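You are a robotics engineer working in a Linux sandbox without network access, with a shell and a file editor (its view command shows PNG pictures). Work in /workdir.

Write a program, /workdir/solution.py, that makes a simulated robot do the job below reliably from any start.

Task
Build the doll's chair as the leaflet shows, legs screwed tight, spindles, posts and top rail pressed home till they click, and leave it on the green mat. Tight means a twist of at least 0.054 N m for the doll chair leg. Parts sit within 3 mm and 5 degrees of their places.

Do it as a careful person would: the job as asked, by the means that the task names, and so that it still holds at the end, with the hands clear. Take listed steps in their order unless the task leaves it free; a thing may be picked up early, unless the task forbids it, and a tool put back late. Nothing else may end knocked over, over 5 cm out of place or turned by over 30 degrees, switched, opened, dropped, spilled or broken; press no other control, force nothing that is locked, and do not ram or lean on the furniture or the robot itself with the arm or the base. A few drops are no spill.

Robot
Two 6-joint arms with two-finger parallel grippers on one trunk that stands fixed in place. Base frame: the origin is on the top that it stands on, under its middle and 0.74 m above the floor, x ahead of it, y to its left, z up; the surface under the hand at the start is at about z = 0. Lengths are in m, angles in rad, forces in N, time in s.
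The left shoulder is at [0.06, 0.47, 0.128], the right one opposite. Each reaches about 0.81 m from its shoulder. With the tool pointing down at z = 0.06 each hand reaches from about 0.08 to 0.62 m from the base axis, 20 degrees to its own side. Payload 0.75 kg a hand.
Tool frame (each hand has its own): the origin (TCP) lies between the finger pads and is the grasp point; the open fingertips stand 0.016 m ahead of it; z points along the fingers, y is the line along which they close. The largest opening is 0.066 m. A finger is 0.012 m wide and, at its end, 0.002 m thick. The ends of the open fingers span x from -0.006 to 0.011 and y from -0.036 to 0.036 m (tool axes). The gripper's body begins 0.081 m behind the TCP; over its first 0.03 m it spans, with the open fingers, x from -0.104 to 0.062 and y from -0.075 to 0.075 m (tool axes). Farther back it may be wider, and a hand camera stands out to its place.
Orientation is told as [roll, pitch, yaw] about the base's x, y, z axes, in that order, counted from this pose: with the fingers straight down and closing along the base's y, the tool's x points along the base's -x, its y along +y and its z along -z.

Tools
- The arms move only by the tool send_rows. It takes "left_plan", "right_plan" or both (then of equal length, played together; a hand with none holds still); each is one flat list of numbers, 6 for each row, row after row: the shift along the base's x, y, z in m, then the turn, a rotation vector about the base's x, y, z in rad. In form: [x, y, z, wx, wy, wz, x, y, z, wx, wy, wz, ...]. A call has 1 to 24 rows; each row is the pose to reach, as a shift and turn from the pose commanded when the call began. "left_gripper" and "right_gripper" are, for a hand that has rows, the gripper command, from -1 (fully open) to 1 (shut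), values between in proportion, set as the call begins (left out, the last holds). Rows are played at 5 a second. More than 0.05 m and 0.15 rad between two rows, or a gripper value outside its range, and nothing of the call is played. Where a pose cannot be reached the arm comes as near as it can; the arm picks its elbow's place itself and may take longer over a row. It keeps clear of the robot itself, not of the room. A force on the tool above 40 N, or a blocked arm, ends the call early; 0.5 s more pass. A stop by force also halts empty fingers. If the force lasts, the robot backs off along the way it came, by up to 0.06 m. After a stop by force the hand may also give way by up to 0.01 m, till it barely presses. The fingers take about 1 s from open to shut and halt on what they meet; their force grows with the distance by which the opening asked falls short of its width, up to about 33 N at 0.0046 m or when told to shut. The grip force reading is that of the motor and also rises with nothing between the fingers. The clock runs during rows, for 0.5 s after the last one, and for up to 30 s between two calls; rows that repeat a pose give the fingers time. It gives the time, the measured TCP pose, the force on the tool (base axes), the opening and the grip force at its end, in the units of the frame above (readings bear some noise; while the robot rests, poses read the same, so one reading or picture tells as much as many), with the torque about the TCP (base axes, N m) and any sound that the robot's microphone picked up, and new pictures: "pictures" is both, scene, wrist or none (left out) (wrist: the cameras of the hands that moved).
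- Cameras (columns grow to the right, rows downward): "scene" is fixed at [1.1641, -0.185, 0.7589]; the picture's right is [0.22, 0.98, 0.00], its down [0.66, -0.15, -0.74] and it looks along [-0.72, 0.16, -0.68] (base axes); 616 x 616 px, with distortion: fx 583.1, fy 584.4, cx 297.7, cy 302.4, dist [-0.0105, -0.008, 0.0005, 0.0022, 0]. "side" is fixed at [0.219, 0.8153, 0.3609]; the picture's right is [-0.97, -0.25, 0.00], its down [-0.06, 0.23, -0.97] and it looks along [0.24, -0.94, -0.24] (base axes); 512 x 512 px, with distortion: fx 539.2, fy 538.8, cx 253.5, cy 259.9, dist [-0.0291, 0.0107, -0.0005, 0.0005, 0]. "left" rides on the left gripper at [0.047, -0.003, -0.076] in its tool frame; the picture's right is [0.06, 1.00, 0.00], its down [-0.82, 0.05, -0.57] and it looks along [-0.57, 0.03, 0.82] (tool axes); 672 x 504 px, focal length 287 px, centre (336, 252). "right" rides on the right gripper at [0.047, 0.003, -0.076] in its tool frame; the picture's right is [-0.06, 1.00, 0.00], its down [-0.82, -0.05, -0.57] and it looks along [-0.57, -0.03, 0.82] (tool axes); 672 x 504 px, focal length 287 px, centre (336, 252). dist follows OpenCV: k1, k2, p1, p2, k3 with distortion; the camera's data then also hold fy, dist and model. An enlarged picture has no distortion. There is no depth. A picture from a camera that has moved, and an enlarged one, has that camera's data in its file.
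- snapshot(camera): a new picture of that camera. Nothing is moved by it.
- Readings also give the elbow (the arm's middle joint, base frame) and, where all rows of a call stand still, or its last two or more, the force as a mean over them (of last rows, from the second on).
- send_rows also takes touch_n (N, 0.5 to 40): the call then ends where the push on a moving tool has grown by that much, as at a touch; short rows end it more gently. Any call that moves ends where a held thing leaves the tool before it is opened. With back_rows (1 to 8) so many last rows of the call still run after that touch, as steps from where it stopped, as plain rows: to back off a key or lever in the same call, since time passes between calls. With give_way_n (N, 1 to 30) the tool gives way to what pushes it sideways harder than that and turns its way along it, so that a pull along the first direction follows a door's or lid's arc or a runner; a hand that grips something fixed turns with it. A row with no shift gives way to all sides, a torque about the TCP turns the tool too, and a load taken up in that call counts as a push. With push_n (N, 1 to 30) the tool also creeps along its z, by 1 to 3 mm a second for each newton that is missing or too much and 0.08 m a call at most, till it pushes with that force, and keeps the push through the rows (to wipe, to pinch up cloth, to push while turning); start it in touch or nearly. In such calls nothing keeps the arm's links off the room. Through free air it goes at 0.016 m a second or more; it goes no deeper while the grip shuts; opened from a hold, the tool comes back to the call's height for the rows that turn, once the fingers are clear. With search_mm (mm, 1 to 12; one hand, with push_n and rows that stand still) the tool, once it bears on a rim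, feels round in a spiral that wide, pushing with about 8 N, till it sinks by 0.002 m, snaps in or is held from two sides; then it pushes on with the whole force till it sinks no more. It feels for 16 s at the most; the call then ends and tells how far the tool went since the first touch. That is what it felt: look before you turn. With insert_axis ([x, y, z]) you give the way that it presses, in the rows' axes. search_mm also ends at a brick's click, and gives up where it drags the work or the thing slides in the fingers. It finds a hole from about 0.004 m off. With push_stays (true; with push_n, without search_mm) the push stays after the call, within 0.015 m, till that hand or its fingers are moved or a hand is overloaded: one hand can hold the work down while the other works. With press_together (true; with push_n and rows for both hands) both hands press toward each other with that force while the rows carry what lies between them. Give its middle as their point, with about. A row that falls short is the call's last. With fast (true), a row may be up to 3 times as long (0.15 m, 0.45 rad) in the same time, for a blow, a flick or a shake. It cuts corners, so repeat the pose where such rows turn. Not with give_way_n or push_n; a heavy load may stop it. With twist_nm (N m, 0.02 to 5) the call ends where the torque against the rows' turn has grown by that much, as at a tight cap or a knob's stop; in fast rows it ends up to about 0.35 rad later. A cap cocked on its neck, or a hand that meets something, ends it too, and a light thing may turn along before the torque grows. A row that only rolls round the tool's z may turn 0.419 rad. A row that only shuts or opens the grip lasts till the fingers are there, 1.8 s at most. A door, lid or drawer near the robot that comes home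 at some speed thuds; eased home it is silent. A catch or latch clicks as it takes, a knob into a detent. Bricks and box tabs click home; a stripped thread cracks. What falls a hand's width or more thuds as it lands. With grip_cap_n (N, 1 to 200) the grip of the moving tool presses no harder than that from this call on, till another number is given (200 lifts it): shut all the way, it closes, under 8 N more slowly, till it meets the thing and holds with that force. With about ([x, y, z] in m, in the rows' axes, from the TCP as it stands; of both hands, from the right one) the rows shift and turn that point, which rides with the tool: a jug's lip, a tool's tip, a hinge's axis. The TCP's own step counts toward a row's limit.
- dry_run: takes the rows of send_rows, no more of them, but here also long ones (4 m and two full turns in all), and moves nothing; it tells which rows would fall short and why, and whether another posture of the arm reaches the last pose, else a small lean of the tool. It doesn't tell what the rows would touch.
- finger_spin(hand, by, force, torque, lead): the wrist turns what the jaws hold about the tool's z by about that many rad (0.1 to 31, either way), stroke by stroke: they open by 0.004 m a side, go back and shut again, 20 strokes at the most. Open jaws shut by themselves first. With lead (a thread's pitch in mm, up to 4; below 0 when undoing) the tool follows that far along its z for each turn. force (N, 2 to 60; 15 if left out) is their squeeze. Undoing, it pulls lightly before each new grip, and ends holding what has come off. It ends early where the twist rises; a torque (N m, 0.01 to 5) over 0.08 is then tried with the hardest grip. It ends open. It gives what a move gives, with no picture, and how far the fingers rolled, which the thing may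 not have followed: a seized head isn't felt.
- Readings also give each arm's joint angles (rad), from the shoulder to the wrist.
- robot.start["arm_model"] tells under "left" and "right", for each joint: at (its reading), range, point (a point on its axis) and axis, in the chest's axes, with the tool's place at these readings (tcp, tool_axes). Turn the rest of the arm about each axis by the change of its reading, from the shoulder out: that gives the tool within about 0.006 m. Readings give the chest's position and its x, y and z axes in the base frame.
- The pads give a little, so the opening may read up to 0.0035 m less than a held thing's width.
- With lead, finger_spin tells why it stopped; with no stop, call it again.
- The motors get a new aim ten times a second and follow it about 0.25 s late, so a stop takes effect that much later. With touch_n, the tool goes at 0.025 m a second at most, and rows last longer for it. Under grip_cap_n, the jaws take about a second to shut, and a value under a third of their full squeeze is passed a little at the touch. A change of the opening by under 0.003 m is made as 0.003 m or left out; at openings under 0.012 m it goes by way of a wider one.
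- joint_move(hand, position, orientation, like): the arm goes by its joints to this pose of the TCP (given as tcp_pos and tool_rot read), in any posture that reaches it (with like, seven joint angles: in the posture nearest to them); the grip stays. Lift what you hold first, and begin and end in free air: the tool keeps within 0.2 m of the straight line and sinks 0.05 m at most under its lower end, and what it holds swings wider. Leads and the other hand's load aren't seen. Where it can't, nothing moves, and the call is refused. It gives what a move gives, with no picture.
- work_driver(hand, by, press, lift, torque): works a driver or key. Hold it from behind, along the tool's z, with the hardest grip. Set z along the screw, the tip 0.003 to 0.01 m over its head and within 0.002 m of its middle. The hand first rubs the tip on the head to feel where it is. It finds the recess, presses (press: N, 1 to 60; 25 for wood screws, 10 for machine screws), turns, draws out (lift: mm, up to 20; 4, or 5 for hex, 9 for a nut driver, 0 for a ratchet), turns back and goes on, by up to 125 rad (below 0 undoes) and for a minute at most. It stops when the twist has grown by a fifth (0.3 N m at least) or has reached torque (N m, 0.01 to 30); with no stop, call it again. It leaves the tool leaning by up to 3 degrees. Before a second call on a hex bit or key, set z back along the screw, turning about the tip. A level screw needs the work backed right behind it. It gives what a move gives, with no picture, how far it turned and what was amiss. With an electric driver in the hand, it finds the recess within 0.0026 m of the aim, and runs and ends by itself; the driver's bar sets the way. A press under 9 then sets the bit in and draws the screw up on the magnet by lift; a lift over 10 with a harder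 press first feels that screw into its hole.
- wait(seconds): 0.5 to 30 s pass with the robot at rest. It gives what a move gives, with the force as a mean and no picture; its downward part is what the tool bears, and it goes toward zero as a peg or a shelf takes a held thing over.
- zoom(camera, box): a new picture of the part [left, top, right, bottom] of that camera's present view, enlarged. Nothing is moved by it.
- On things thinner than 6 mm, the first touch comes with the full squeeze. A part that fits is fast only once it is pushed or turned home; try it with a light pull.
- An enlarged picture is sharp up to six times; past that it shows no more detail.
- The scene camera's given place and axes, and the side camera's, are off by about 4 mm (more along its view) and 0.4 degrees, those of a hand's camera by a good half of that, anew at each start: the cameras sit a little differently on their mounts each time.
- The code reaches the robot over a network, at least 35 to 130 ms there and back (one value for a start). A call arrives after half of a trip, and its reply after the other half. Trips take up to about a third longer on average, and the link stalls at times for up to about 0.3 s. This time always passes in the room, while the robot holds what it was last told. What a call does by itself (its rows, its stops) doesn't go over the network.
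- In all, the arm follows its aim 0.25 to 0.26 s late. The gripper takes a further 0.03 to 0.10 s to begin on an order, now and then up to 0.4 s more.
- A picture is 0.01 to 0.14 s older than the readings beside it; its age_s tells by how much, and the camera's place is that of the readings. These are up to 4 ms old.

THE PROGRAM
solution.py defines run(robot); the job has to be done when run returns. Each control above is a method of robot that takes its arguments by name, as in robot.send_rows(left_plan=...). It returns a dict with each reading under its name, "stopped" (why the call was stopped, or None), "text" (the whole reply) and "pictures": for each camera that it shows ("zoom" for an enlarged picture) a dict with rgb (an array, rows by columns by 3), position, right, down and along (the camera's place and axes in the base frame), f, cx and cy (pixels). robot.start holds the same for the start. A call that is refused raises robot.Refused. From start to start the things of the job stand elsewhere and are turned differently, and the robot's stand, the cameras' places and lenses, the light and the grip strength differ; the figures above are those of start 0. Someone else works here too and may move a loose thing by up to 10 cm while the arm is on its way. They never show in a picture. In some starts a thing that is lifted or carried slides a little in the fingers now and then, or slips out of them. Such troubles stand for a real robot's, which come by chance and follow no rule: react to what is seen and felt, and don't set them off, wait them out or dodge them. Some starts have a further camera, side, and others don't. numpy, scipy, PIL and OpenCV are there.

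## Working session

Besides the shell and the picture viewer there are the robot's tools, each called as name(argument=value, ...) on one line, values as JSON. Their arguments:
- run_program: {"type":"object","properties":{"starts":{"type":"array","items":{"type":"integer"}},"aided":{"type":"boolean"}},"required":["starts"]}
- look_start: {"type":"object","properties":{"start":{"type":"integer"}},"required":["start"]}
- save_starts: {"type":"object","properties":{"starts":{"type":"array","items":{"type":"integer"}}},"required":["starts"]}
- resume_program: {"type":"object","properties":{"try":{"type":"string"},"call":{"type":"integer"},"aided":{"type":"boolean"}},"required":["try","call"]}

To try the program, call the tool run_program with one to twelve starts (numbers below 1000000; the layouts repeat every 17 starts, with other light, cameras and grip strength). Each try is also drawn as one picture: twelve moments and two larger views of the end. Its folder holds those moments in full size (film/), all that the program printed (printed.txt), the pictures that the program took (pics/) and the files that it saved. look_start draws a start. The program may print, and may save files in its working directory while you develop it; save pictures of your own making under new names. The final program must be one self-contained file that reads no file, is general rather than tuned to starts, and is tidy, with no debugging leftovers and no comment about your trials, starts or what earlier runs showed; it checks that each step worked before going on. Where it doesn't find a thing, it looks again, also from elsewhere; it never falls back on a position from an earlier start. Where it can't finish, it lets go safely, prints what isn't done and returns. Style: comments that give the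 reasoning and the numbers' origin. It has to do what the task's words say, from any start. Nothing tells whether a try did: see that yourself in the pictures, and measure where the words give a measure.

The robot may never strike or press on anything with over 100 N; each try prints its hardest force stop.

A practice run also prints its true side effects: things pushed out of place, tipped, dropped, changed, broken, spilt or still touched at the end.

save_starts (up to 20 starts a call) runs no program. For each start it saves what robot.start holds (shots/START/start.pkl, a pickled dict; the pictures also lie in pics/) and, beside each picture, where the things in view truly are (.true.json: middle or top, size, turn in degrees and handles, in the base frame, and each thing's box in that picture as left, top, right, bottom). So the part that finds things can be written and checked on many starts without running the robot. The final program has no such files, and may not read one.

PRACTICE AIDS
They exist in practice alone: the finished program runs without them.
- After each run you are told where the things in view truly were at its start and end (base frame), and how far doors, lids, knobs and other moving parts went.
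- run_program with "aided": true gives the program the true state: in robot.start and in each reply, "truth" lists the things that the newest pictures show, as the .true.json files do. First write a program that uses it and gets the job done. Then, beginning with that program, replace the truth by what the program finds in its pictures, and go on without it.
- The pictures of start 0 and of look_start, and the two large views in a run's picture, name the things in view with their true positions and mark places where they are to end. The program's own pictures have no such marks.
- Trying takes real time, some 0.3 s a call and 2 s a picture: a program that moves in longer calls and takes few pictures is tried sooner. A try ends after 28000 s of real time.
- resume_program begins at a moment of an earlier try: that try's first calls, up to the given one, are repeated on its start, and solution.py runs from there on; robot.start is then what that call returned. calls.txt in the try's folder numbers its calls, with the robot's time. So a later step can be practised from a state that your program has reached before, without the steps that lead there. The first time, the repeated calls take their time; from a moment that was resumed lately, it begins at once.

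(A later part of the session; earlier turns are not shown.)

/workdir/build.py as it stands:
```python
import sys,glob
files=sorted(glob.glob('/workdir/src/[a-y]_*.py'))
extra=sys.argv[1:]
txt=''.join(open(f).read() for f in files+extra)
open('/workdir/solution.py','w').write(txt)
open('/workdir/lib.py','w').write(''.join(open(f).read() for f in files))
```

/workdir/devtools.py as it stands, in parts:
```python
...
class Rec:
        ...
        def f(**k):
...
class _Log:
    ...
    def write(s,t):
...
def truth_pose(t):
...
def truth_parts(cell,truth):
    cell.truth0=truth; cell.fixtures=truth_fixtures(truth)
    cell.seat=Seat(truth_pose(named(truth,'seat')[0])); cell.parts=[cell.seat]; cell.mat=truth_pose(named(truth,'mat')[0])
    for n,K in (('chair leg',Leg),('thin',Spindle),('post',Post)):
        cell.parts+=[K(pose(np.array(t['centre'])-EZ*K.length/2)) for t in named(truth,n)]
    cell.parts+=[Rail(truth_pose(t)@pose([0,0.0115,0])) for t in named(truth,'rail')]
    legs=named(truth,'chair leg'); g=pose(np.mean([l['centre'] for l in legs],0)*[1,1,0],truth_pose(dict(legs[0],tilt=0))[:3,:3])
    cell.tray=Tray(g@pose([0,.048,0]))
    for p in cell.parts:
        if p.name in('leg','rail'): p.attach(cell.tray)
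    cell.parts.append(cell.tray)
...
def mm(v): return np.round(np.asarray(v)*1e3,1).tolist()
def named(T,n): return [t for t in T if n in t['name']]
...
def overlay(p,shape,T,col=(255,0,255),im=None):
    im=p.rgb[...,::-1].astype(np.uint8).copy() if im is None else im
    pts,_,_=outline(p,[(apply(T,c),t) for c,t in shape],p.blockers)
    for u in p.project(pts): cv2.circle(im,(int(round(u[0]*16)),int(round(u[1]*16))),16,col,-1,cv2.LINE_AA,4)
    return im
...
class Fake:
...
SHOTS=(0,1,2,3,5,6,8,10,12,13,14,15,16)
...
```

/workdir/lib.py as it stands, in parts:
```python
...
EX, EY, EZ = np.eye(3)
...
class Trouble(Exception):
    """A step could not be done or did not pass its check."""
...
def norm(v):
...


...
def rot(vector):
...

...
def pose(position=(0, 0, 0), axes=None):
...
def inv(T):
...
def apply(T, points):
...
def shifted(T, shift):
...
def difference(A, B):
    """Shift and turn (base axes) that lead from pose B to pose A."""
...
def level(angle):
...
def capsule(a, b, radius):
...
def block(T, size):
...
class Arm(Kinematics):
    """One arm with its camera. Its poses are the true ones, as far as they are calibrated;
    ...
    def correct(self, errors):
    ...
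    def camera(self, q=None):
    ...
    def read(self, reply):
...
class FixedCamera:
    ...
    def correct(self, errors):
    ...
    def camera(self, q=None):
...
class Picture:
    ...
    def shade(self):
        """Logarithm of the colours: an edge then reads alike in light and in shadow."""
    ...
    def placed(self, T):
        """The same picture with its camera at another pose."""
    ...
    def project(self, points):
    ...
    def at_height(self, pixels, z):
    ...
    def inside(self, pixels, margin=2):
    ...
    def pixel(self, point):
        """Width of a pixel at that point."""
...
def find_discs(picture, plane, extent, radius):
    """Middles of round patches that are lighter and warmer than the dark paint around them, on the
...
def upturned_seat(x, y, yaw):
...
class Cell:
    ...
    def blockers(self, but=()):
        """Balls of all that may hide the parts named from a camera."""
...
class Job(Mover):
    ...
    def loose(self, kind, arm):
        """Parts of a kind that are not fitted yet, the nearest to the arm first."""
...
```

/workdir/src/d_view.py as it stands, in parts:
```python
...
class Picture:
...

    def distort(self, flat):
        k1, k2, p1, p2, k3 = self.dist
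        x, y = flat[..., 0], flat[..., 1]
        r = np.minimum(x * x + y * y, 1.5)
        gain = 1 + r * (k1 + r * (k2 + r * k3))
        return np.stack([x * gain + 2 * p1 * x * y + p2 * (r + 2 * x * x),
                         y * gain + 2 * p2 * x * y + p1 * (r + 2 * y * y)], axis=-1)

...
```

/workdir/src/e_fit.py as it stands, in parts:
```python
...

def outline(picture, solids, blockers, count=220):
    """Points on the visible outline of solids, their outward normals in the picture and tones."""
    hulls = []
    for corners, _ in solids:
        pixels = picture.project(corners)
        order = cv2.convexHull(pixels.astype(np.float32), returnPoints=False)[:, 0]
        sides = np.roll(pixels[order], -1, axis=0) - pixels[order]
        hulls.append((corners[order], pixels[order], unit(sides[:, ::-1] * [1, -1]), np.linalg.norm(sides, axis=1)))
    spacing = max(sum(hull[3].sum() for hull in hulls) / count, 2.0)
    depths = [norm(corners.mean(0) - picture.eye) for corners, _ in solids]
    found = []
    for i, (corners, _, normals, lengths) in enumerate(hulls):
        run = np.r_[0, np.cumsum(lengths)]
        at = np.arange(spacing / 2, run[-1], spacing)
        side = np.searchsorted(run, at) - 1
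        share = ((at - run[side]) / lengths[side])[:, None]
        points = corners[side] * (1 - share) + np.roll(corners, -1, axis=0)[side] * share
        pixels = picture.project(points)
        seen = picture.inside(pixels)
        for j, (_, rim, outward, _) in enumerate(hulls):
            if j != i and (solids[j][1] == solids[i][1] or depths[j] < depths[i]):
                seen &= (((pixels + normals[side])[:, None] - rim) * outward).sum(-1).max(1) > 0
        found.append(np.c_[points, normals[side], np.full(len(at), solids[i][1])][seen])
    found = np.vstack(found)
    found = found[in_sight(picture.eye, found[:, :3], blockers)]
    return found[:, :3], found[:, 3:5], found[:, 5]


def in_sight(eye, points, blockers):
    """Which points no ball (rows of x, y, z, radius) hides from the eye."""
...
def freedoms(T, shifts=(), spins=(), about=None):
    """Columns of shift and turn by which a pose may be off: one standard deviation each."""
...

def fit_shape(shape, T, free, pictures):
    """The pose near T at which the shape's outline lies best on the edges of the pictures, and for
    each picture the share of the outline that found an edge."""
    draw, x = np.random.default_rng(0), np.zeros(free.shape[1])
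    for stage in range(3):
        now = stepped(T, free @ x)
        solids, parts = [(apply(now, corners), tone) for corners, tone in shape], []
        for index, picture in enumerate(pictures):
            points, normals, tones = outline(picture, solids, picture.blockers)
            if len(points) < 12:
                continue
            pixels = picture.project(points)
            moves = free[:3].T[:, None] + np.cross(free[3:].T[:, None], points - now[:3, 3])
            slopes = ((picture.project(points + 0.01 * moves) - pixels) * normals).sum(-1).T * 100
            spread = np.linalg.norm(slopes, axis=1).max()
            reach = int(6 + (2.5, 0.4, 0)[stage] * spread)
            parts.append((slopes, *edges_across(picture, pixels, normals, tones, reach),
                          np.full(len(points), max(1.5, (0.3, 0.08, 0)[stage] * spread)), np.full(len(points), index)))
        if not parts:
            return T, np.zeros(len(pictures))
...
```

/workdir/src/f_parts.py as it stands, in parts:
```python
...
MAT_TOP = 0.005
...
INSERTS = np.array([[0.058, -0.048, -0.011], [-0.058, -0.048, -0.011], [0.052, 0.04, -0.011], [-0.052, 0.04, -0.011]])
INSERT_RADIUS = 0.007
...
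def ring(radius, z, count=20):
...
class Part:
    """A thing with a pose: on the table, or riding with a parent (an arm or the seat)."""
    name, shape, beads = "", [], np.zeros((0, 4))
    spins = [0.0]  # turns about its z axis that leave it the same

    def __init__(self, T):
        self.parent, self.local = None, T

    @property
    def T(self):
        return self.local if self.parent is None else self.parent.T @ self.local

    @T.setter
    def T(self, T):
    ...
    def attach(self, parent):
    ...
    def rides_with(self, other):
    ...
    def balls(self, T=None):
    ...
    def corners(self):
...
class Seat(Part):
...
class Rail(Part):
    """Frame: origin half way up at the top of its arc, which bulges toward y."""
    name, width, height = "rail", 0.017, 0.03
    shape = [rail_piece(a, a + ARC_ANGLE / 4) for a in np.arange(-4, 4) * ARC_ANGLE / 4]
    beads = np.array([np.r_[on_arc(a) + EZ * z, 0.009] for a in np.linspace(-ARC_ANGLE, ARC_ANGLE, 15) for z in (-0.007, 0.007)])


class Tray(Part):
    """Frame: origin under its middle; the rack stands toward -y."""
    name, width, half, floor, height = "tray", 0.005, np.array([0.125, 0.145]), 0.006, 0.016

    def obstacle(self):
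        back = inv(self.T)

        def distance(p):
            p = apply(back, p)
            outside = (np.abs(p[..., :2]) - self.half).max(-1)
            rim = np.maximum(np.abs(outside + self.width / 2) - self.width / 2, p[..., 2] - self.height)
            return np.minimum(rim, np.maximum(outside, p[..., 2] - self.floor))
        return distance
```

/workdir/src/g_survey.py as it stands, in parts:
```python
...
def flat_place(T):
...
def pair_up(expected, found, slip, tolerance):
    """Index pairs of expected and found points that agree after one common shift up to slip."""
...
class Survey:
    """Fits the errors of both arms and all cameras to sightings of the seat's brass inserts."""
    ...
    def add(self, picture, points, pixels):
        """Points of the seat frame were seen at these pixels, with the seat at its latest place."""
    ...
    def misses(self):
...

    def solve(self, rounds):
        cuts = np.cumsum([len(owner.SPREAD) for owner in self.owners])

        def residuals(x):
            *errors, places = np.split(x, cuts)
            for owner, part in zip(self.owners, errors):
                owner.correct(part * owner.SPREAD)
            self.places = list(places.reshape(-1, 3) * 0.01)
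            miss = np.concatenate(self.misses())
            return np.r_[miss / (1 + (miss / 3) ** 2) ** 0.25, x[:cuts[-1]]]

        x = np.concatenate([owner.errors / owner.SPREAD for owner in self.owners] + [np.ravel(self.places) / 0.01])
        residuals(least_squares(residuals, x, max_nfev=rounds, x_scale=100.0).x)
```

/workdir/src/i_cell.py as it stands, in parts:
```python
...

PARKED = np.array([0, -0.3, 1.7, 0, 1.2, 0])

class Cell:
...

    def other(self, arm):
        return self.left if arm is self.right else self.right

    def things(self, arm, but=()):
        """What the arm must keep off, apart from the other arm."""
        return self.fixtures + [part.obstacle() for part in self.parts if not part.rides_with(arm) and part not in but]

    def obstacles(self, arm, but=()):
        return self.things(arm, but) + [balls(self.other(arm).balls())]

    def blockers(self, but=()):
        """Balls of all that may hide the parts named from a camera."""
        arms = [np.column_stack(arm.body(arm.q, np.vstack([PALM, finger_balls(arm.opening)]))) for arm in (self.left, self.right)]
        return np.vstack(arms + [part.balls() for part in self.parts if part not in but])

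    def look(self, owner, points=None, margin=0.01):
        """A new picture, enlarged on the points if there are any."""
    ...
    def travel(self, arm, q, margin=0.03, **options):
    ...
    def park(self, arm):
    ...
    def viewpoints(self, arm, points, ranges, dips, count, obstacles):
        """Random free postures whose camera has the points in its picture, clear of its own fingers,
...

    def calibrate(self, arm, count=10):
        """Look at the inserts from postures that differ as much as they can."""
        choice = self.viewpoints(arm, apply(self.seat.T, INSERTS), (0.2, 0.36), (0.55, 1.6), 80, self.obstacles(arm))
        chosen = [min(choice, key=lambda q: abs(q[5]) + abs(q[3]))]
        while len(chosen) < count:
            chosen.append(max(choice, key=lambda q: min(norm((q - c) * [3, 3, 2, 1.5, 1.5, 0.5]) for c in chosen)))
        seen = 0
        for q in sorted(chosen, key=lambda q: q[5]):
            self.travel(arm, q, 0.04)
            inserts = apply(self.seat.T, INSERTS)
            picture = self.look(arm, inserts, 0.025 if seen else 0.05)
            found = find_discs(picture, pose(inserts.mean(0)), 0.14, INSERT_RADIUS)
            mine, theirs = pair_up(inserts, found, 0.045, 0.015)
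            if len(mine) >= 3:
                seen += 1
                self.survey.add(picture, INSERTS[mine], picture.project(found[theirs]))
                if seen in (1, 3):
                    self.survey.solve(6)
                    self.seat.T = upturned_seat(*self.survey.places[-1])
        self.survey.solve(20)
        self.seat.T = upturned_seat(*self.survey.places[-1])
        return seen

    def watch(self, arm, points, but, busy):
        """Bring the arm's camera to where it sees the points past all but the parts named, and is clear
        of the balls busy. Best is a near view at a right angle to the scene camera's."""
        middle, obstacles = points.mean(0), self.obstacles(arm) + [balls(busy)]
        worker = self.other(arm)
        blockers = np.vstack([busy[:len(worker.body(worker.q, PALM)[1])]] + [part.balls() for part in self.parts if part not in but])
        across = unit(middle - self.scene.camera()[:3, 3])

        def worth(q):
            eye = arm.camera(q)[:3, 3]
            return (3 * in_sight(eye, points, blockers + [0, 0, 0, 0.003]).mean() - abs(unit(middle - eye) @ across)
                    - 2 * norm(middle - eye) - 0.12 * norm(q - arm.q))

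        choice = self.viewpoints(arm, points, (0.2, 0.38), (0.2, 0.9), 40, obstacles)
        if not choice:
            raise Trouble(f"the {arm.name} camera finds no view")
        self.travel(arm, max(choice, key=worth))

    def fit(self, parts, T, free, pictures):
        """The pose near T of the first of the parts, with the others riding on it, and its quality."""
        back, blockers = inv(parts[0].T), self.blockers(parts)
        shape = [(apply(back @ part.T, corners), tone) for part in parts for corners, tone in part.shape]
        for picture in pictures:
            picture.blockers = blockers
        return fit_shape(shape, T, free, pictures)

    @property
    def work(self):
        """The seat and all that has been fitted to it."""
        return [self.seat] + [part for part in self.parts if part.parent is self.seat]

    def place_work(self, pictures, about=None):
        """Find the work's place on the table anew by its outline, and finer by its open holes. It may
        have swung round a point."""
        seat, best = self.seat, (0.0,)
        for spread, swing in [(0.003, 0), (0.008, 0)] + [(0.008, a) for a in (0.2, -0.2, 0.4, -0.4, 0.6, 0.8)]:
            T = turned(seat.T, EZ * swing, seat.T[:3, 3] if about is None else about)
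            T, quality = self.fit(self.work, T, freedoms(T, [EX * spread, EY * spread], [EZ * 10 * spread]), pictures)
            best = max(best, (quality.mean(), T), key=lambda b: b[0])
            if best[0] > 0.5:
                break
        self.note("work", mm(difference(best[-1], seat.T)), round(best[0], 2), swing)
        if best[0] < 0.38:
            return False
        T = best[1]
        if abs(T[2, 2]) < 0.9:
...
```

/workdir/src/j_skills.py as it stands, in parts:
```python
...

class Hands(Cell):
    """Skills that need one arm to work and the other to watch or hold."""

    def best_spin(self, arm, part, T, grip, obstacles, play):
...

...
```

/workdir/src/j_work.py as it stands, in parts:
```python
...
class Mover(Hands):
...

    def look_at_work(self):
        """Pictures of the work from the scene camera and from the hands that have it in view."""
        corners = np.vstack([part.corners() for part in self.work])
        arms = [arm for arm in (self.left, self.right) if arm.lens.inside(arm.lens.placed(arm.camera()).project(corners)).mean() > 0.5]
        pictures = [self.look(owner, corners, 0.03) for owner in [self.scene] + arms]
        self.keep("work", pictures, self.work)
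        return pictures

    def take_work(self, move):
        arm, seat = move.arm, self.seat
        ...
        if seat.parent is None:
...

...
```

View /workdir/view/a.png

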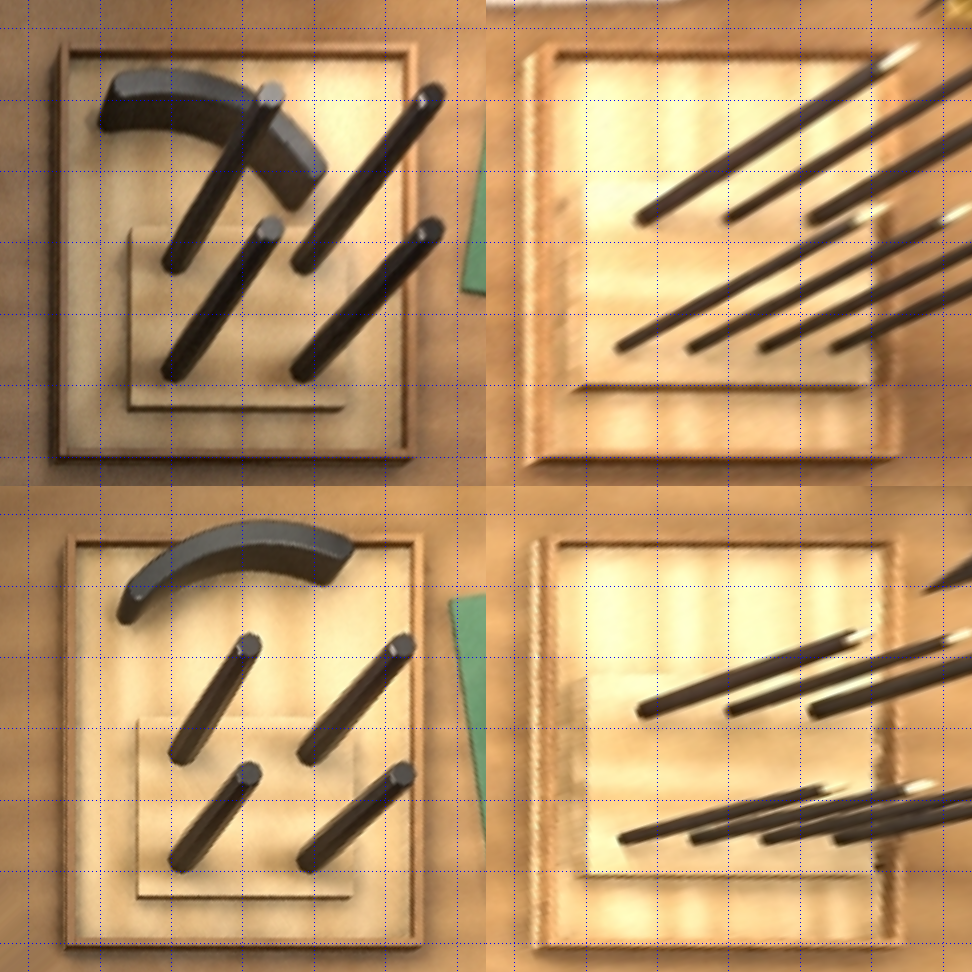

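```bash
cd /workdir && cp -r src old/src_ctx5 && python3 - <<'E'
import re
def sub(path,a,b,n=1):
    s=open(path).read(); assert a in s,(path,a); open(path,'w').write(s.replace(a,b,n))
# outline: leave the visibility tests to the callers
sub('src/e_fit.py','''def outline(picture, solids, blockers, count=220):
    """Points on the visible outline of solids, their outward normals in the picture and tones."""''','''def outline(picture, solids, count=220):
    """Points on the outline of solids, their outward normals in the picture and their tones."""''')
sub('src/e_fit.py','''        seen = picture.inside(pixels)
''','''        seen = np.ones(len(at), bool)
''')
sub('src/e_fit.py','''    found = found[in_sight(picture.eye, found[:, :3], blockers)]
''','')
sub('src/e_fit.py','''            points, normals, tones = outline(picture, solids, picture.blockers)
            if len(points) < 12:
                continue
''','''            found = outline(picture, solids)
            seen = picture.inside(picture.project(found[0])) & in_sight(picture.eye, found[0], picture.blockers)
            points, normals, tones = (column[seen] for column in found)
            if len(points) < 12:
                continue
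''')
open('src/e_fit.py','a').write('''

def edge_maps(picture, slack):
    """For 16 directions, how clear an edge lies within slack pixels across which it gets lighter that
    way. Clutter has edges of all directions and scores nothing, like what is hidden or outside."""
    slope = np.stack(np.gradient(picture.shade.mean(2))[::-1], axis=-1)
    size = np.linalg.norm(slope, axis=-1) + 1e-6
    disc, maps = cv2.getStructuringElement(cv2.MORPH_ELLIPSE, (2 * int(slack) + 1,) * 2), []
    for angle in np.arange(16) * np.pi / 8:
        clear = size ** 2 / (size ** 2 + 0.07 ** 2) * np.maximum(slope @ level(angle)[:2] / size, 0) ** 8
        maps.append(cv2.GaussianBlur(cv2.dilate(clear.astype(np.float32), disc), (0, 0), 0.5 * slack))
    seen = np.pad(np.ones(size.shape, np.uint8)[1:-1, 1:-1], 1)
    for ball in picture.blockers[picture.pixel(picture.blockers[:, :3]) * picture.focal[0] > 0.1]:
        middle = np.clip(picture.project(ball[:3]), -1e4, 1e4).round().astype(int).tolist()
        cv2.circle(seen, middle, int(ball[3] / picture.pixel(ball[:3]) + slack), 0, -1)
    return (maps - np.mean(maps, axis=0)) * seen


def search(picture, shape, rests, middle, reach, step, count=6):
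    """The likeliest poses of a shape that lies within reach of a point in one of some resting poses,
    at any yaw. Its outline changes slowly with the place, so it is made once for a tile of places."""
    maps, found = edge_maps(picture, max(0.6 * step / picture.pixel(middle), 1)), []
    tiles = int(np.ceil(reach / 0.16))

    def grid(ticks):
        return np.array([(x, y, 0) for x in ticks for y in ticks])

    shifts = grid(np.arange(-reach / tiles, reach / tiles, step))
    for rest, tile in itertools.product(rests, grid(np.arange(1 - tiles, tiles, 2) * reach / tiles)):
        width = max(np.linalg.norm((corners @ rest[:3, :3].T)[:, :2], axis=1).max() for corners, _ in shape)
        for yaw in np.linspace(0, 2 * np.pi, int(4 * width / step) + 1, endpoint=False):
            T = pose(np.r_[middle[:2], rest[2, 3]] + tile, rot(EZ * yaw) @ rest[:3, :3])
            points, normals, tones = outline(picture, [(apply(T, corners), tone) for corners, tone in shape], 64)
            ways = np.round(np.arctan2(*(-normals.T * tones)[::-1]) * 8 / np.pi).astype(int) % 16
            pixels = np.clip(picture.project(points + shifts[:, None]) + 0.5, 0, picture.size - 1).astype(int)
            score = maps[ways, pixels[..., 1], pixels[..., 0]].mean(1)
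            found += [(score[i], shifted(T, shifts[i])) for i in np.argsort(-score)[:2]]
    best = []
    for score, T in sorted(found, key=lambda f: -f[0]):
        if len(best) < count and all(norm(difference(T, other) * [1, 1, 1, 0.05, 0.05, 0.05]) > 0.02 for other in best):
            best.append(T)
    return best
''')
s=open('src/f_parts.py').read()
i=s.index('class Tray(Part):')
s=s[:i]+'''def rectangle(x, y, z):
    return np.array([(x, y, z), (-x, y, z), (-x, -y, z), (x, -y, z)])


class Tray(Part):
    """Frame: origin under its middle. A board with holes, the rack, holds rods upright in it."""
    name, width, half, floor, height = "tray", 0.005, np.array([0.125, 0.145]), 0.006, 0.016
    shape = [(rectangle(*(half - width), 0.011), 1)]  # its floor is lighter than its rim
    rack, slots = None, []

    def obstacle(self):
        back = inv(self.T)

        def distance(p):
            p = apply(back, p)
            outside = (np.abs(p[..., :2]) - self.half).max(-1)
            rim = np.maximum(np.abs(outside + self.width / 2) - self.width / 2, p[..., 2] - self.height)
            return np.min([rim, np.maximum(outside, p[..., 2] - self.floor), type(self).rack(p)], axis=0)
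        return distance


class LegTray(Tray):
    rack = block(pose([0, -0.05, 0]), [0.15, 0.125, 0.03])
    slots = [(Leg, (x, y, 0.008)) for x in (-0.045, 0.045) for y in (-0.0875, -0.0125)]


class UprightTray(Tray):
    rack = block(pose([0, -0.025, 0]), [0.2, 0.14, 0.03])
    slots = ([(Spindle, (x, -0.07, 0.007)) for x in (-0.075, -0.025, 0.025, 0.075)]
             + [(Post, (-0.06, 0.02, 0.007)), (Spindle, (0, 0.02, 0.007)), (Post, (0.06, 0.02, 0.007))])


class Mat(Part):
    name, size = "mat", np.array([0.22, 0.2, MAT_TOP])
    shape = [(rectangle(*size * [0.5, 0.5, 1]), -1)]

    def obstacle(self):
        return block(self.T, self.size * [1, 1, 2])


class Leaflet(Part):
    """Frame: origin on the table. An A3 sheet that faces -y leans back on a stand."""
    name, sheet = "leaflet", pose([0, -0.024, 0.1335], rot(EX * 1.0725))
    shape = [(apply(sheet, rectangle(0.21, 0.1485, 0)), 1)]

    def obstacle(self):
        pieces = block(self.T @ self.sheet, [0.42, 0.297, 0.002]), block(self.T @ pose([0, 0.03, 0.06]), [0.42, 0.13, 0.12])
        return lambda p: np.minimum(pieces[0](p), pieces[1](p))
'''
open('src/f_parts.py','w').write(s)
sub('devtools.py','''    pts,_,_=outline(p,[(apply(T,c),t) for c,t in shape],p.blockers)''','''    pts,_,_=outline(p,[(apply(T,c),t) for c,t in shape])''')
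sub('devtools.py','cell.tray=Tray(g@pose([0,.048,0]))','cell.tray=LegTray(g@pose([0,.05,0]))')
E
python3 build.py && cat > t1.py <<'E'
from devtools import *
ims=[]
for n in SHOTS:
    r=Fake(n); c=Job(r); p=c.scene.lens; T=r.truth; p.blockers=c.blockers()
    mat=np.array(named(T,'mat')[0]['top']); out=[n]; im=None
    def tp(k): return truth_pose(named(T,k)[0]) if named(T,k) else None
    truth_parts(c,T)
    jobs=[('leaf',Leaflet.shape,[pose()],mat,0.48,0.016,tp('leaflet')),
      ('legs',[(apply(pose(at),K.shape[0][0]),-1) for K,at in LegTray.slots],[pose()],mat,0.48,0.01,c.tray.T),
      ('upr',[(apply(pose(at),K.shape[0][0]),-1) for K,at in UprightTray.slots],[pose()],mat,0.48,0.008,tp('spindle tray')),
      ('seat',Seat.shape,[upturned_seat(0,0,0)],mat,0.15,0.008,c.seat.T),
      ('rail',Rail.shape,[pose([0,0,.021])],c.tray.T[:3,3],0.15,0.008,c.loose(Rail,c.right)[0].T)]
    for name,shape,rests,mid,reach,step,true in jobs:
        t=time.time(); C=search(p,shape,rests,mid,reach,step)
        F=[fit_shape(shape,X,freedoms(X,[EX*step,EY*step],[EZ*0.06]),[p]) for X in C]
        q=[round(float(f[1][0]),2) for f in F]; X=F[int(np.argmax(q))][0]
        e=difference(X,true) if true is not None else np.zeros(6)
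        print(n,name,q,mm(e[:2]),round(np.degrees(e[5]),1),round(time.time()-t,1))
        im=overlay(p,shape,X,im=im)
    ims.append(cv2.resize(im,(480,480),interpolation=cv2.INTER_AREA))
ims=ims[:12]
cv2.imwrite('view/a.png',np.vstack([np.hstack(ims[i:i+4]) for i in (0,4,8)]))
E
rm -f view/a.png; time python3 t1.py
```

```text
0 leaf [0.61, 0.47, 0.48, 0.31, 0.27, 0.28] [5.1, -2.9] -0.5 1.4
0 legs [0.83, 0.62, 0.82, 0.6, 0.62, 0.61] [0.6, -0.1] 0.2 2.2
0 upr [0.86, 0.66, 0.62, 0.75, 0.49, 0.67] [-2.7, 1.4] 0.3 3.9
0 seat [0.89, 0.69, 0.51, 0.53, 0.53, 0.49] [0.2, -0.4] -0.6 0.5
0 rail [0.9, 0.78, 0.72, 0.6, 0.53, 0.68] [0.1, -0.9] 0.3 0.5
1 leaf [0.69, 0.69, 0.39, 0.27, 0.27, 0.54] [0.0, 0.0] 0.0 1.3
1 legs [0.83, 0.58, 0.58, 0.83, 0.48, 0.48] [45.6, 89.9] 179.5 2.0
1 upr [0.87, 0.85, 0.63, 0.65, 0.58, 0.65] [-7.3, 5.4] -0.6 3.9
1 seat [0.87, 0.73, 0.43, 0.46, 0.45, 0.44] [-3.6, 4.0] 0.4 0.5
1 rail [0.82, 0.65, 0.52, 0.64, 0.52, 0.5] [-4.8, 4.2] -0.6 0.5
2 leaf [0.6, 0.43, 0.48, 0.56, 0.45, 0.36] [12.6, 7.3] 0.0 1.2
2 legs [0.86, 0.86, 0.55, 0.61, 0.61, 0.59] [78.6, 76.5] 179.6 2.0
2 upr [0.84, 0.61, 0.56, 0.81, 0.64, 0.58] [0.0, 0.0] 0.0 3.8
2 seat [0.83, 0.66, 0.58, 0.55, 0.54, 0.41] [12.5, 5.1] -0.6 0.5
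2 rail [0.86, 0.72, 0.66, 0.62, 0.5, 0.44] [9.9, 4.1] -0.5 0.5
3 leaf [0.7, 0.7, 0.37, 0.38, 0.7, 0.3] [6.7, 4.4] -0.3 1.2
3 legs [0.81, 0.81, 0.65, 0.65, 0.47, 0.47] [70.4, 78.3] 180.0 2.1
3 upr [0.85, 0.56, 0.48, 0.41, 0.52, 0.56] [0.0, 0.0] 0.0 3.9
3 seat [0.8, 0.62, 0.46, 0.43, 0.4, 0.4] [2.2, 5.7] -0.5 0.5
3 rail [0.66, 0.43, 0.56, 0.43, 0.44, 0.4] [2.0, 6.5] -0.1 0.5
5 leaf [0.69, 0.37, 0.37, 0.35, 0.38, 0.41] [8.2, -1.8] -0.6 1.2
5 legs [0.84, 0.56, 0.84, 0.43, 0.47, 0.49] [80.2, 65.3] 179.8 2.1
5 upr [0.86, 0.57, 0.54, 0.63, 0.54, 0.63] [2.8, 2.0] -0.1 3.8
5 seat [0.83, 0.72, 0.51, 0.83, 0.51, 0.72] [4.5, 0.7] -0.2 0.5
5 rail [0.77, 0.68, 0.66, 0.61, 0.57, 0.52] [3.4, -0.5] -0.3 0.5
6 leaf [0.67, 0.63, 0.67, 0.67, 0.67, 0.37] [0.0, 0.0] 0.0 1.2
6 legs [0.84, 0.84, 0.84, 0.5, 0.48, 0.45] [-2.2, 7.0] -1.1 2.1
6 upr [0.91, 0.77, 0.62, 0.67, 0.66, 0.51] [-6.2, 9.3] -0.2 4.0
6 seat [0.8, 0.7, 0.55, 0.5, 0.78, 0.51] [-4.0, 7.7] 0.2 0.5
6 rail [0.84, 0.7, 0.64, 0.58, 0.65, 0.58] [-2.6, 6.4] 0.1 0.5
8 leaf [0.56, 0.45, 0.43, 0.32, 0.31, 0.26] [2.2, 8.6] -0.5 1.3
8 legs [0.82, 0.82, 0.59, 0.44, 0.54, 0.44] [58.3, 89.0] -180.0 2.3
8 upr [0.87, 0.53, 0.49, 0.53, 0.58, 0.57] [-7.9, 14.8] -0.9 4.3
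8 seat [0.82, 0.64, 0.46, 0.45, 0.44, 0.43] [-2.3, 11.6] -0.1 0.5
8 rail [0.88, 0.75, 0.66, 0.61, 0.55, 0.63] [-1.7, 9.1] 0.1 0.5
10 leaf [0.48, 0.48, 0.4, 0.4, 0.5, 0.41] [582.7, 0.7] -1.9 1.3
10 legs [0.87, 0.87, 0.87, 0.51, 0.44, 0.34] [68.7, 66.7] -179.4 2.3
10 upr [0.87, 0.52, 0.5, 0.5, 0.47, 0.5] [7.7, -14.9] 0.3 4.6
10 seat [0.76, 0.59, 0.56, 0.53, 0.35, 0.37] [9.5, -15.9] 0.5 0.6
10 rail [0.88, 0.73, 0.6, 0.52, 0.58, 0.54] [10.8, -17.0] -0.3 0.5
12 leaf [0.52, 0.52, 0.4, 0.4, 0.38, 0.37] [-7.8, 3.5] -0.2 1.4
12 legs [0.8, 0.8, 0.62, 0.62, 0.49, 0.48] [54.1, 81.9] 179.8 2.4
12 upr [0.85, 0.53, 0.56, 0.58, 0.64, 0.61] [-12.6, 8.2] 0.2 4.3
12 seat [0.89, 0.68, 0.47, 0.49, 0.43, 0.52] [-8.0, 4.2] -0.8 0.6
12 rail [0.75, 0.62, 0.55, 0.58, 0.41, 0.42] [-8.3, 2.9] 0.1 0.5
13 leaf [0.65, 0.45, 0.45, 0.51, 0.38, 0.65] [7.4, 4.5] -0.2 1.3
13 legs [0.88, 0.88, 0.63, 0.63, 0.6, 0.6] [80.7, 69.9] -180.0 2.2
13 upr [0.85, 0.66, 0.59, 0.55, 0.49, 0.58] [3.8, 6.2] 0.0 4.2
13 seat [0.88, 0.66, 0.48, 0.49, 0.88, 0.43] [4.7, 5.4] -0.5 0.6
13 rail [0.83, 0.68, 0.65, 0.59, 0.43, 0.45] [2.6, 5.4] -0.0 0.5
14 leaf [0.63, 0.41, 0.41, 0.33, 0.33, 0.23] [3.5, 1.4] -0.2 1.3
14 legs [0.81, 0.81, 0.6, 0.48, 0.47, 0.46] [55.1, 84.7] -180.0 2.2
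14 upr [0.85, 0.64, 0.56, 0.57, 0.62, 0.81] [-3.5, 2.5] 0.5 4.3
14 seat [0.85, 0.66, 0.52, 0.49, 0.44, 0.47] [-2.3, 3.6] 0.1 0.5
14 rail [0.81, 0.56, 0.53, 0.62, 0.44, 0.45] [-4.1, 5.7] 0.4 0.6
15 leaf [0.8, 0.49, 0.49, 0.5, 0.29, 0.8] [12.9, -1.4] -0.1 1.3
15 legs [0.85, 0.85, 0.62, 0.49, 0.48, 0.4] [9.2, -2.3] -0.4 2.3
15 upr [0.87, 0.51, 0.45, 0.57, 0.56, 0.6] [14.0, -3.1] -0.0 4.2
15 seat [0.64, 0.53, 0.52, 0.43, 0.43, 0.49] [11.3, -2.8] -0.5 0.5
15 rail [0.88, 0.77, 0.68, 0.64, 0.57, 0.49] [8.6, -1.8] -0.5 0.5
16 leaf [0.65, 0.36, 0.38, 0.36, 0.43, 0.65] [-5.6, -3.9] -0.2 1.3
16 legs [0.87, 0.87, 0.55, 0.6, 0.56, 0.56] [-2.9, -4.8] -0.3 2.5
16 upr [0.89, 0.53, 0.51, 0.62, 0.62, 0.6] [-5.3, -2.5] 0.2 4.2
16 seat [0.82, 0.64, 0.47, 0.47, 0.38, 0.38] [-3.9, -3.7] -0.8 0.6
16 rail [0.86, 0.69, 0.72, 0.63, 0.58, 0.52] [-5.7, -4.9] -0.6 0.5
real	1m53.246s
user	1m52.508s
sys	0m0.831s
```

```bash
cd /workdir && cat > ed.py <<'E'
def sub(path,a,b,n=1):
    path='/workdir/'+path; s=open(path).read(); assert a in s,(path,a); open(path,'w').write(s.replace(a,b,n))
def cut(path,a,b,new):
    """replace from the start of a up to (not including) b; b None = end of file"""
    path='/workdir/'+path; s=open(path).read(); i=s.index(a); j=len(s) if b is None else s.index(b,i+1)
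    open(path,'w').write(s[:i]+new+s[j:])
E
python3 - <<'E'
from ed import *
sub('src/e_fit.py','depths = [norm(corners.mean(0) - picture.eye) for corners, _ in solids]','depths = [np.linalg.norm(corners - picture.eye, axis=1).max() for corners, _ in solids]')
sub('src/f_parts.py','''    shape = [(rectangle(*(half - width), 0.011), 1)]  # its floor is lighter than its rim
''','''    shape = [(np.vstack([rectangle(*half, 0), rectangle(*half, height)]), -0.5)]
''')
sub('src/f_parts.py','''    name, size = "mat", np.array([0.22, 0.2, MAT_TOP])
    shape = [(rectangle(*size * [0.5, 0.5, 1]), -1)]
''','''    name, size, tint = "mat", np.array([0.22, 0.2, MAT_TOP]), (-2, 3, -1)
    shape = [(rectangle(*size * [0.5, 0.5, 1]), 1)]
''')
sub('src/f_parts.py','''    name, sheet = "leaflet", pose([0, -0.024, 0.1335], rot(EX * 1.0725))
''','''    name, sheet, tint = "leaflet", pose([0, -0.024, 0.1335], rot(EX * 1.0725)), (-1.2, 0, 2)
''')
sub('src/f_parts.py','''    spins = [0.0]  # turns about its z axis that leave it the same
''','''    spins = [0.0]  # turns about its z axis that leave it the same
    tint = None    # a mix of red, green and blue in which it stands out from wood
''')
sub('src/d_view.py','''    def distort(self, flat):''','''    def tinted(self, mix):
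        """The same picture in one mix of its colours, if there is one."""
        other = copy.copy(self)
        if mix is not None:
            other.rgb = np.maximum(self.rgb @ np.float32([mix] * 3).T, 0)
            other.__dict__.pop("shade", None)
        return other

    def distort(self, flat):''')
E
python3 build.py && cat > t1.py <<'E'
from devtools import *
ims=[]
for n in SHOTS:
    r=Fake(n); c=Job(r); p=c.scene.lens; T=r.truth; p.blockers=c.blockers()
    mat=np.array(named(T,'mat')[0]['top']); out=[n]; im=None
    def tp(k): return truth_pose(named(T,k)[0]) if named(T,k) else None
    truth_parts(c,T); mid=np.array([.4,-.1,0])
    jobs=[('leaf',Leaflet.shape,Leaflet.tint,0.016,tp('leaflet')),('mat',Mat.shape,Mat.tint,0.012,tp('mat')),
      ('legs',Tray.shape+[(apply(pose(at),K.shape[0][0]),-1) for K,at in LegTray.slots],None,0.012,c.tray.T),
      ('upr',Tray.shape+[(apply(pose(at),K.shape[0][0]),-1) for K,at in UprightTray.slots],None,0.012,tp('spindle tray'))]
    for name,shape,tint,step,true in jobs:
        t=time.time(); pp=p.tinted(tint); C=search(pp,shape,[pose()],mid,0.48,step,3)
        F=[fit_shape(shape,X,freedoms(X,[EX*step,EY*step],[EZ*0.06]),[pp]) for X in C]
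        q=[round(float(f[1][0]),2) for f in F]; X=F[int(np.argmax(q))][0]
        e=difference(X,true) if true is not None else np.zeros(6)
        out+=[name,q,np.round(e[:2]*1e3).astype(int).tolist(),round(np.degrees(e[5]))]
        im=overlay(p,shape,X,im=im)
    print(*out)
    ims.append(cv2.resize(im,(480,480),interpolation=cv2.INTER_AREA))
ims=ims[:12]
cv2.imwrite('view/a.png',np.vstack([np.hstack(ims[i:i+4]) for i in (0,4,8)]))
E
rm -f view/a.png; time python3 t1.py
```

```text
0 leaf [0.69, 0.27, 0.25] [6, -2] -1 mat [0.97, 0.97, 0.51] [2, -1] 0 legs [0.57, 0.44, 0.45] [2, 1] 0 upr [0.63, 0.65, 0.47] [10, -3] 0
1 leaf [0.7, 0.7, 0.58] [0, 0] 0 mat [0.82, 0.82, 0.54] [-1, 3] -179 legs [0.61, 0.49, 0.36] [0, 4] 0 upr [0.72, 0.72, 0.7] [-6, 5] -1
2 leaf [0.64, 0.64, 0.46] [14, 6] 0 mat [0.84, 0.84, 0.5] [14, 3] 0 legs [0.56, 0.5, 0.45] [12, 2] 0 upr [0.62, 0.47, 0.47] [0, 0] 0
3 leaf [0.7, 0.69, 0.44] [7, 5] 0 mat [0.95, 0.94, 0.51] [4, 5] 180 legs [0.62, 0.51, 0.4] [5, 6] 0 upr [0.68, 0.68, 0.38] [0, 0] 0
5 leaf [0.71, 0.55, 0.42] [9, -2] -1 mat [0.92, 0.92, 0.51] [7, 0] 180 legs [0.63, 0.52, 0.43] [7, -1] 0 upr [0.71, 0.71, 0.43] [5, 1] 0
6 leaf [0.7, 0.44, 0.7] [0, 0] 0 mat [0.97, 0.97, 0.53] [-1, 8] -180 legs [0.62, 0.45, 0.43] [0, 8] 0 upr [0.76, 0.76, 0.46] [0, 8] 0
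8 leaf [0.61, 0.61, 0.29] [4, 10] -1 mat [0.96, 0.96, 0.51] [0, 11] 0 legs [0.63, 0.47, 0.35] [4, 9] 0 upr [0.72, 0.39, 0.41] [-1, 12] -1
10 leaf [0.64, 0.39, 0.39] [14, -19] 0 mat [0.97, 0.97, 0.52] [12, -16] -180 legs [0.62, 0.45, 0.27] [14, -14] 0 upr [0.72, 0.44, 0.31] [12, -15] 0
12 leaf [0.6, 0.6, 0.6] [-7, 4] 0 mat [0.96, 0.96, 0.52] [-6, 3] 179 legs [0.58, 0.48, 0.41] [0, 3] 0 upr [0.71, 0.45, 0.71] [-2, 3] 0
13 leaf [0.72, 0.72, 0.48] [8, 5] 0 mat [0.98, 0.98, 0.54] [6, 5] 0 legs [0.6, 0.45, 0.37] [6, 6] 0 upr [0.65, 0.45, 0.4] [16, 1] 0
14 leaf [0.72, 0.72, 0.5] [4, 2] 0 mat [0.96, 0.96, 0.51] [-1, 2] 0 legs [0.53, 0.41, 0.44] [1, 4] 0 upr [0.65, 0.47, 0.43] [-9, 5] 1
15 leaf [0.85, 0.85, 0.85] [13, -1] 0 mat [0.93, 0.93, 0.53] [13, -3] 0 legs [0.57, 0.4, 0.39] [10, -1] -1 upr [0.67, 0.35, 0.45] [15, -3] 0
16 leaf [0.69, 0.69, 0.37] [-5, -3] 0 mat [0.97, 0.97, 0.53] [-3, -5] 180 legs [0.59, 0.47, 0.39] [1, -6] 0 upr [0.65, 0.37, 0.4] [-11, 1] 0
real	1m52.845s
user	1m52.294s
sys	0m0.682s
```

```bash
cd /workdir && python3 - <<'E'
from ed import *
# ---- cell
cut('src/i_cell.py','PARKED =','    def other(self, arm):','''PARKED = np.array([0, -0.3, 1.7, 0, 1.2, 0])  # high, and out of the scene camera's way
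FIXTURES = [lambda p: p[..., 2], capsule((0, 0, 0), (0, 0, 1.1), 0.045)]  # the table and the trunk


class Cell:
    """The arms, the cameras and what is known about the things on the table."""

    def __init__(self, robot):
        self.robot, self.parts = robot, []
        self.arms = self.left, self.right = Arm(self, "left"), Arm(self, "right")
        self.scene = FixedCamera(robot.start, "scene")
        self.draw = np.random.default_rng(1)
        self.seat, self.mat, self.leaflet = Seat(upturned_seat(0, 0, 0)), Mat(pose()), Leaflet(pose())
        self.clicks = 0

    def call(self, name, **arguments):
        try:
            reply = getattr(self.robot, name)(**arguments)
        except self.robot.Refused as refusal:
            raise Trouble(f"{name} was refused: {refusal}") from refusal
        for arm in self.arms:
            arm.read(reply)
        self.clicks += any(sound in str(reply.get("heard")) for sound in ("snap", "click"))
        return reply

''')
sub('src/i_cell.py','''        return self.fixtures + [part.obstacle() for part in self.parts if not part.rides_with(arm) and part not in but]
''','''        unknown = [] if self.leaflet in self.parts else [block(pose([0.55, 0, 0]), [0.76, 1.2, 0.54])]
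        return FIXTURES + unknown + [part.obstacle() for part in self.parts if not part.rides_with(arm) and part not in but]
''')
sub('src/i_cell.py','''    def obstacles(self, arm, but=()):
        return self.things(arm, but) + [balls(self.other(arm).balls())]
''','''    def obstacles(self, arm):
        return self.things(arm) + [balls(self.other(arm).balls())]

    def load(self, arm):
        return next((part for part in self.parts if part.parent is arm), None)
''')
sub('src/i_cell.py','for arm in (self.left, self.right)]\n        return np.vstack(arms + [part.balls() for part in self.parts if part not in but])',
 'for arm in self.arms]\n        return np.vstack(arms + [part.balls() for part in self.parts if part not in but])')
cut('src/i_cell.py','    def calibrate(self','    def watch(self','')
cut('src/i_cell.py','    def fit(self','    @property\n    def work','''    def shape_of(self, parts):
        """The solids of some parts in the first one's frame."""
        return [(apply(inv(parts[0].T) @ part.T, corners), tone) for part in parts for corners, tone in part.shape]

    def fit(self, parts, T, free, pictures):
        """The pose near T of the first of the parts, with the others riding on it, and its quality."""
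        blockers = self.blockers(parts)
        for picture in pictures:
            picture.blockers = blockers
        return fit_shape(self.shape_of(parts), T, free, pictures)

''')
sub('src/i_cell.py','''    def place_work(self''','''    def look_at_work(self):
        """Pictures of the work from the scene camera and from the hands that have it in view."""
        corners = np.vstack([part.corners() for part in self.work])
        arms = [arm for arm in self.arms if arm.lens.inside(arm.lens.placed(arm.camera()).project(corners)).mean() > 0.5]
        pictures = [self.look(owner, corners, 0.03) for owner in [self.scene] + arms]
        self.keep("work", pictures, self.work)
        return pictures

    def place_work(self''')
cut('src/j_work.py','    def look_at_work(self','    def take_work','')
sub('src/i_cell.py','''            T, quality = self.fit(self.work, T, freedoms(T, [EX * spread, EY * spread], [EZ * 10 * spread]), pictures)''','''            T, quality = self.fit(self.work, T, sliding(T, spread, 10 * spread), pictures)''')
sub('src/e_fit.py','''def fit_shape(shape''','''def sliding(T, shift, turn):
    return freedoms(T, [EX * shift, EY * shift], [EZ * turn])


def fit_shape(shape''')
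sub('src/j_skills.py','class Hands(Cell):','class Hands(Finder):')
sub('src/f_parts.py','''    spins = [0.0]  # turns about its z axis that leave it the same
    tint = None    # a mix of red, green and blue in which it stands out from wood
''','''    spins = [0.0]     # turns about its z axis that leave it the same
    rests = [pose()]  # the ways it can rest on the table
    tint = None       # a mix of red, green and blue in which it stands out from wood
    fast = False      # screwed or clicked home
''')
sub('src/f_parts.py','''    def obstacle(self):
        a, b = apply''','''    @property
    def rests(self):
        return [pose(EZ * 0.007), pose([-self.length / 2, 0, self.girth + 0.003], rot(EY * np.pi / 2))]

    def obstacle(self):
        a, b = apply''')
sub('src/f_parts.py','''    name, width, height = "rail", 0.017, 0.03
''','''    name, width, height = "rail", 0.017, 0.03
    rests = [pose(EZ * 0.021)]
''')
open('/workdir/src/i_find.py','w').write('''

# ---------------------------------------------------------------- finding things

WORKSPACE = np.array([0.42, -0.08, 0]), 0.48  # middle and radius of what the hands can reach together


class Finder(Cell):
    """Finds the kit, calibrates the arms on it and keeps track of what has moved."""

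    def glimpses(self, middle, reach):
        """Pictures of a patch of the table: the scene camera's, then the hands' from several places."""
        patch = middle + ring(reach + 0.05, 0, 8)
        yield self.look(self.scene, np.vstack([patch, patch + EZ * 0.1]) if reach < 0.3 else None)
        for arm in 2 * sorted(self.arms, key=lambda arm: norm(middle - arm.shoulder)):
            views = self.viewpoints(arm, middle[None], (0.3, 0.5), (0.8, 1.6), 4, self.obstacles(arm))
            if views and self.load(arm) is None:
                self.travel(arm, min(views, key=lambda q: norm(q - arm.q)))
                picture = self.look(arm)
                self.park(arm)
                yield picture

    def seek(self, parts, middle, reach, step, rests=None):
        """Find a part, with those that ride on it, within reach of a point, trying places a step apart."""
        first = parts[0]
        for picture in self.glimpses(middle * [1, 1, 0], reach):
            picture = picture.tinted(first.tint)
            picture.blockers = self.blockers(parts)
            likely = search(picture, self.shape_of(parts), rests or first.rests, middle * [1, 1, 0], reach, step)
            T, quality = max((self.fit(parts, T, sliding(T, step, 0.06), [picture]) for T in likely), key=lambda fit: fit[1][0])
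            self.note("seek", first.name, picture.owner.name, mm(flat_place(T)), quality.round(2))
            if quality[0] > 0.48:
                first.T = T
                self.keep("seek", [picture], parts)
                self.parts += [part for part in parts if part not in self.parts]
                return
        raise Trouble(f"the {first.name} is not to be seen")

    def confirm(self, parts, picture=None, spread=0.008):
        """Whether a part, with those that ride on it, is still about where it was. Corrects its place."""
        first = parts[0]
        picture = picture or self.look(self.scene, np.vstack([part.corners() for part in parts]), 0.03)
        T, quality = self.fit(parts, first.T, sliding(first.T, spread, 0.03), [picture.tinted(first.tint)])
        self.note("confirm", first.name, mm(difference(T, first.T)[[0, 1, 5]]), quality.round(2))
        if quality[0] > 0.45:
            first.T = T
        return quality[0] > 0.45

    def locate(self, parts, picture=None, rests=None):
        """Find a part where it was, else as far around as it may have been moved, else anywhere."""
        if not self.confirm(parts, picture):
            try:
                self.seek(parts, parts[0].corners().mean(0), 0.15, 0.006, rests)
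            except Trouble:
                self.seek(parts, *WORKSPACE, 0.008, rests)
            self.confirm(parts)

    def find_kit(self):
        self.parts = []
        self.seek([self.leaflet], *WORKSPACE, 0.016)
        self.seek([self.mat], *WORKSPACE, 0.012)
        self.seek([self.seat], self.mat.T[:3, 3], 0.15, 0.008, [upturned_seat(0, 0, 0)])
        self.tray = LegTray(pose())
        for tray in (self.tray, UprightTray(pose())):
            rods = [kind(pose(place)) for kind, place in tray.slots]
            for rod in rods:
                rod.attach(tray)
            self.seek([tray] + rods, *WORKSPACE, 0.012)
        rail = Rail(pose())
        self.seek([rail], self.tray.T[:3, 3], 0.3, 0.008)
        rail.attach(self.tray)

    def take_stock(self):
        """Look at all that is not in a hand or part of the work."""
        for thing in (self.leaflet, self.mat):
            self.locate([thing])
        for tray in [part for part in self.parts if isinstance(part, Tray)]:
            picture = self.look(self.scene, np.vstack([tray.corners(), tray.corners() + EZ * 0.12]), 0.02)
            rods = [part for part in self.parts if part.parent is tray and isinstance(part, Rod)]
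            if len(rods) > 2:  # they show the tray's place better than its pale rim does
                T, quality = self.fit(rods, rods[0].T, sliding(rods[0].T, 0.008, 0.03), [picture])
                self.note("tray", mm(difference(T, rods[0].T)[[0, 1, 5]]), quality.round(2))
                tray.T = T @ inv(rods[0].local) if quality[0] > 0.5 else tray.T
            for part in self.parts:
                if part.parent is tray and not self.confirm([part], picture, 0.003):
                    part.attach(None)
        for part in self.parts:
            if isinstance(part, (Rod, Rail)) and part.parent is None:
                self.locate([part])

    def sight_inserts(self, owner, margin):
        """A close picture of the seat's inserts, which of them it shows, and where they seem to be."""
        inserts = apply(self.seat.T, INSERTS)
        picture = self.look(owner, inserts, margin)
        found = find_discs(picture, pose(inserts.mean(0)), 0.14, INSERT_RADIUS)
        mine, theirs = pair_up(inserts, found, 0.045, 0.015)
        return picture, INSERTS[mine], picture.project(found[theirs])

    def calibrate(self, arm, survey, count=10):
        """Look at the inserts from postures that differ as much as they can. Tells whether that worked
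        and the seat lay still meanwhile."""
        self.locate([self.seat], rests=[upturned_seat(0, 0, 0)])
        fixed, marks, pixels = self.sight_inserts(self.scene, 0.03)
        choice = self.viewpoints(arm, apply(self.seat.T, INSERTS), (0.2, 0.36), (0.55, 1.6), 80, self.obstacles(arm))
        if len(marks) < 3 or not choice:
            return False
        survey.places.append(flat_place(self.seat.T))
        survey.add(fixed, marks, pixels)
        chosen = [min(choice, key=lambda q: abs(q[5]) + abs(q[3]))]
        while len(chosen) < count:
            chosen.append(max(choice, key=lambda q: min(norm((q - c) * [3, 3, 2, 1.5, 1.5, 0.5]) for c in chosen)))
        seen = 0
        for q in sorted(chosen, key=lambda q: q[5]):
            self.travel(arm, q, 0.04)
            sighting = self.sight_inserts(arm, 0.025 if seen else 0.05)
            if len(sighting[1]) >= 3:
                seen += 1
                survey.add(*sighting)
                if seen in (1, 3):
                    self.seat.T = survey.solve(6)
        self.park(arm)
        self.seat.T = survey.solve(20)
        fixed, marks, pixels = self.sight_inserts(self.scene, 0.03)
        marks = apply(self.seat.T, marks)
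        self.note("calibrated", arm.name, seen, [round(float(np.sqrt(np.mean(m ** 2))), 1) for m in survey.misses()])
        return seen > count / 2 and len(marks) >= 3 and np.abs(fixed.at_height(pixels, marks[0, 2]) - marks).max() < 0.001

    def calibrate_arms(self):
        survey = Survey([*self.arms, self.scene])
        for arm in self.arms:
            for _ in range(3):
                sound = len(survey.sightings)
                if self.calibrate(arm, survey):
                    break
                survey.forget(sound)
            else:
                raise Trouble(f"the {arm.name} camera does not see the seat's inserts")
''')
sub('src/g_survey.py','''    def solve(self, rounds):
''','''    def forget(self, first):
        """Drop the sightings from that one on, and what was learnt from them."""
        del self.sightings[first:]
        for owner in self.owners:
            owner.correct(np.zeros(len(owner.SPREAD)))
        if self.sightings:
            self.solve(20)

    def solve(self, rounds):
        """Corrects the arms and cameras, and gives the seat's latest pose."""
''')
sub('src/g_survey.py','''max_nfev=rounds, x_scale=100.0).x)
''','''max_nfev=rounds, x_scale=100.0).x)
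        return upturned_seat(*self.places[-1])
''')
E
grep -n "fixtures\|self.mat\[" src/*.py
```

```text
src/k_job.py:96:                             arm.rate([G, shifted(G, pull)], self.fixtures, 0.026))
src/k_job.py:131:        if max(self.best_spin(arm, far, far.T, grip, self.fixtures, 0.014)[0] * merit for grip, merit in LEG_GRIPS) < 0.3:
src/k_job.py:146:        poses = [(upturned_seat(*self.mat[:2, 3], heading(self.seat.T[:3, 0]) + turn), turn) for turn in wrap(ROUND)]
src/k_job.py:158:        towards = heading(self.left.shoulder - self.mat[:3, 3])
src/k_job.py:159:        place = np.r_[self.mat[:2, 3], MAT_TOP + STOOL_HEIGHT - SEAT_SIZE[2] / 2] + 0.025 * level(towards)
src/k_job.py:166:        nearer = -level(heading(self.mat[:3, 3] - self.right.shoulder))
src/k_job.py:168:            seat.T = T = shifted(upturned_seat(*self.mat[:2, 3], yaw), nearer * shift + EZ * height)
```

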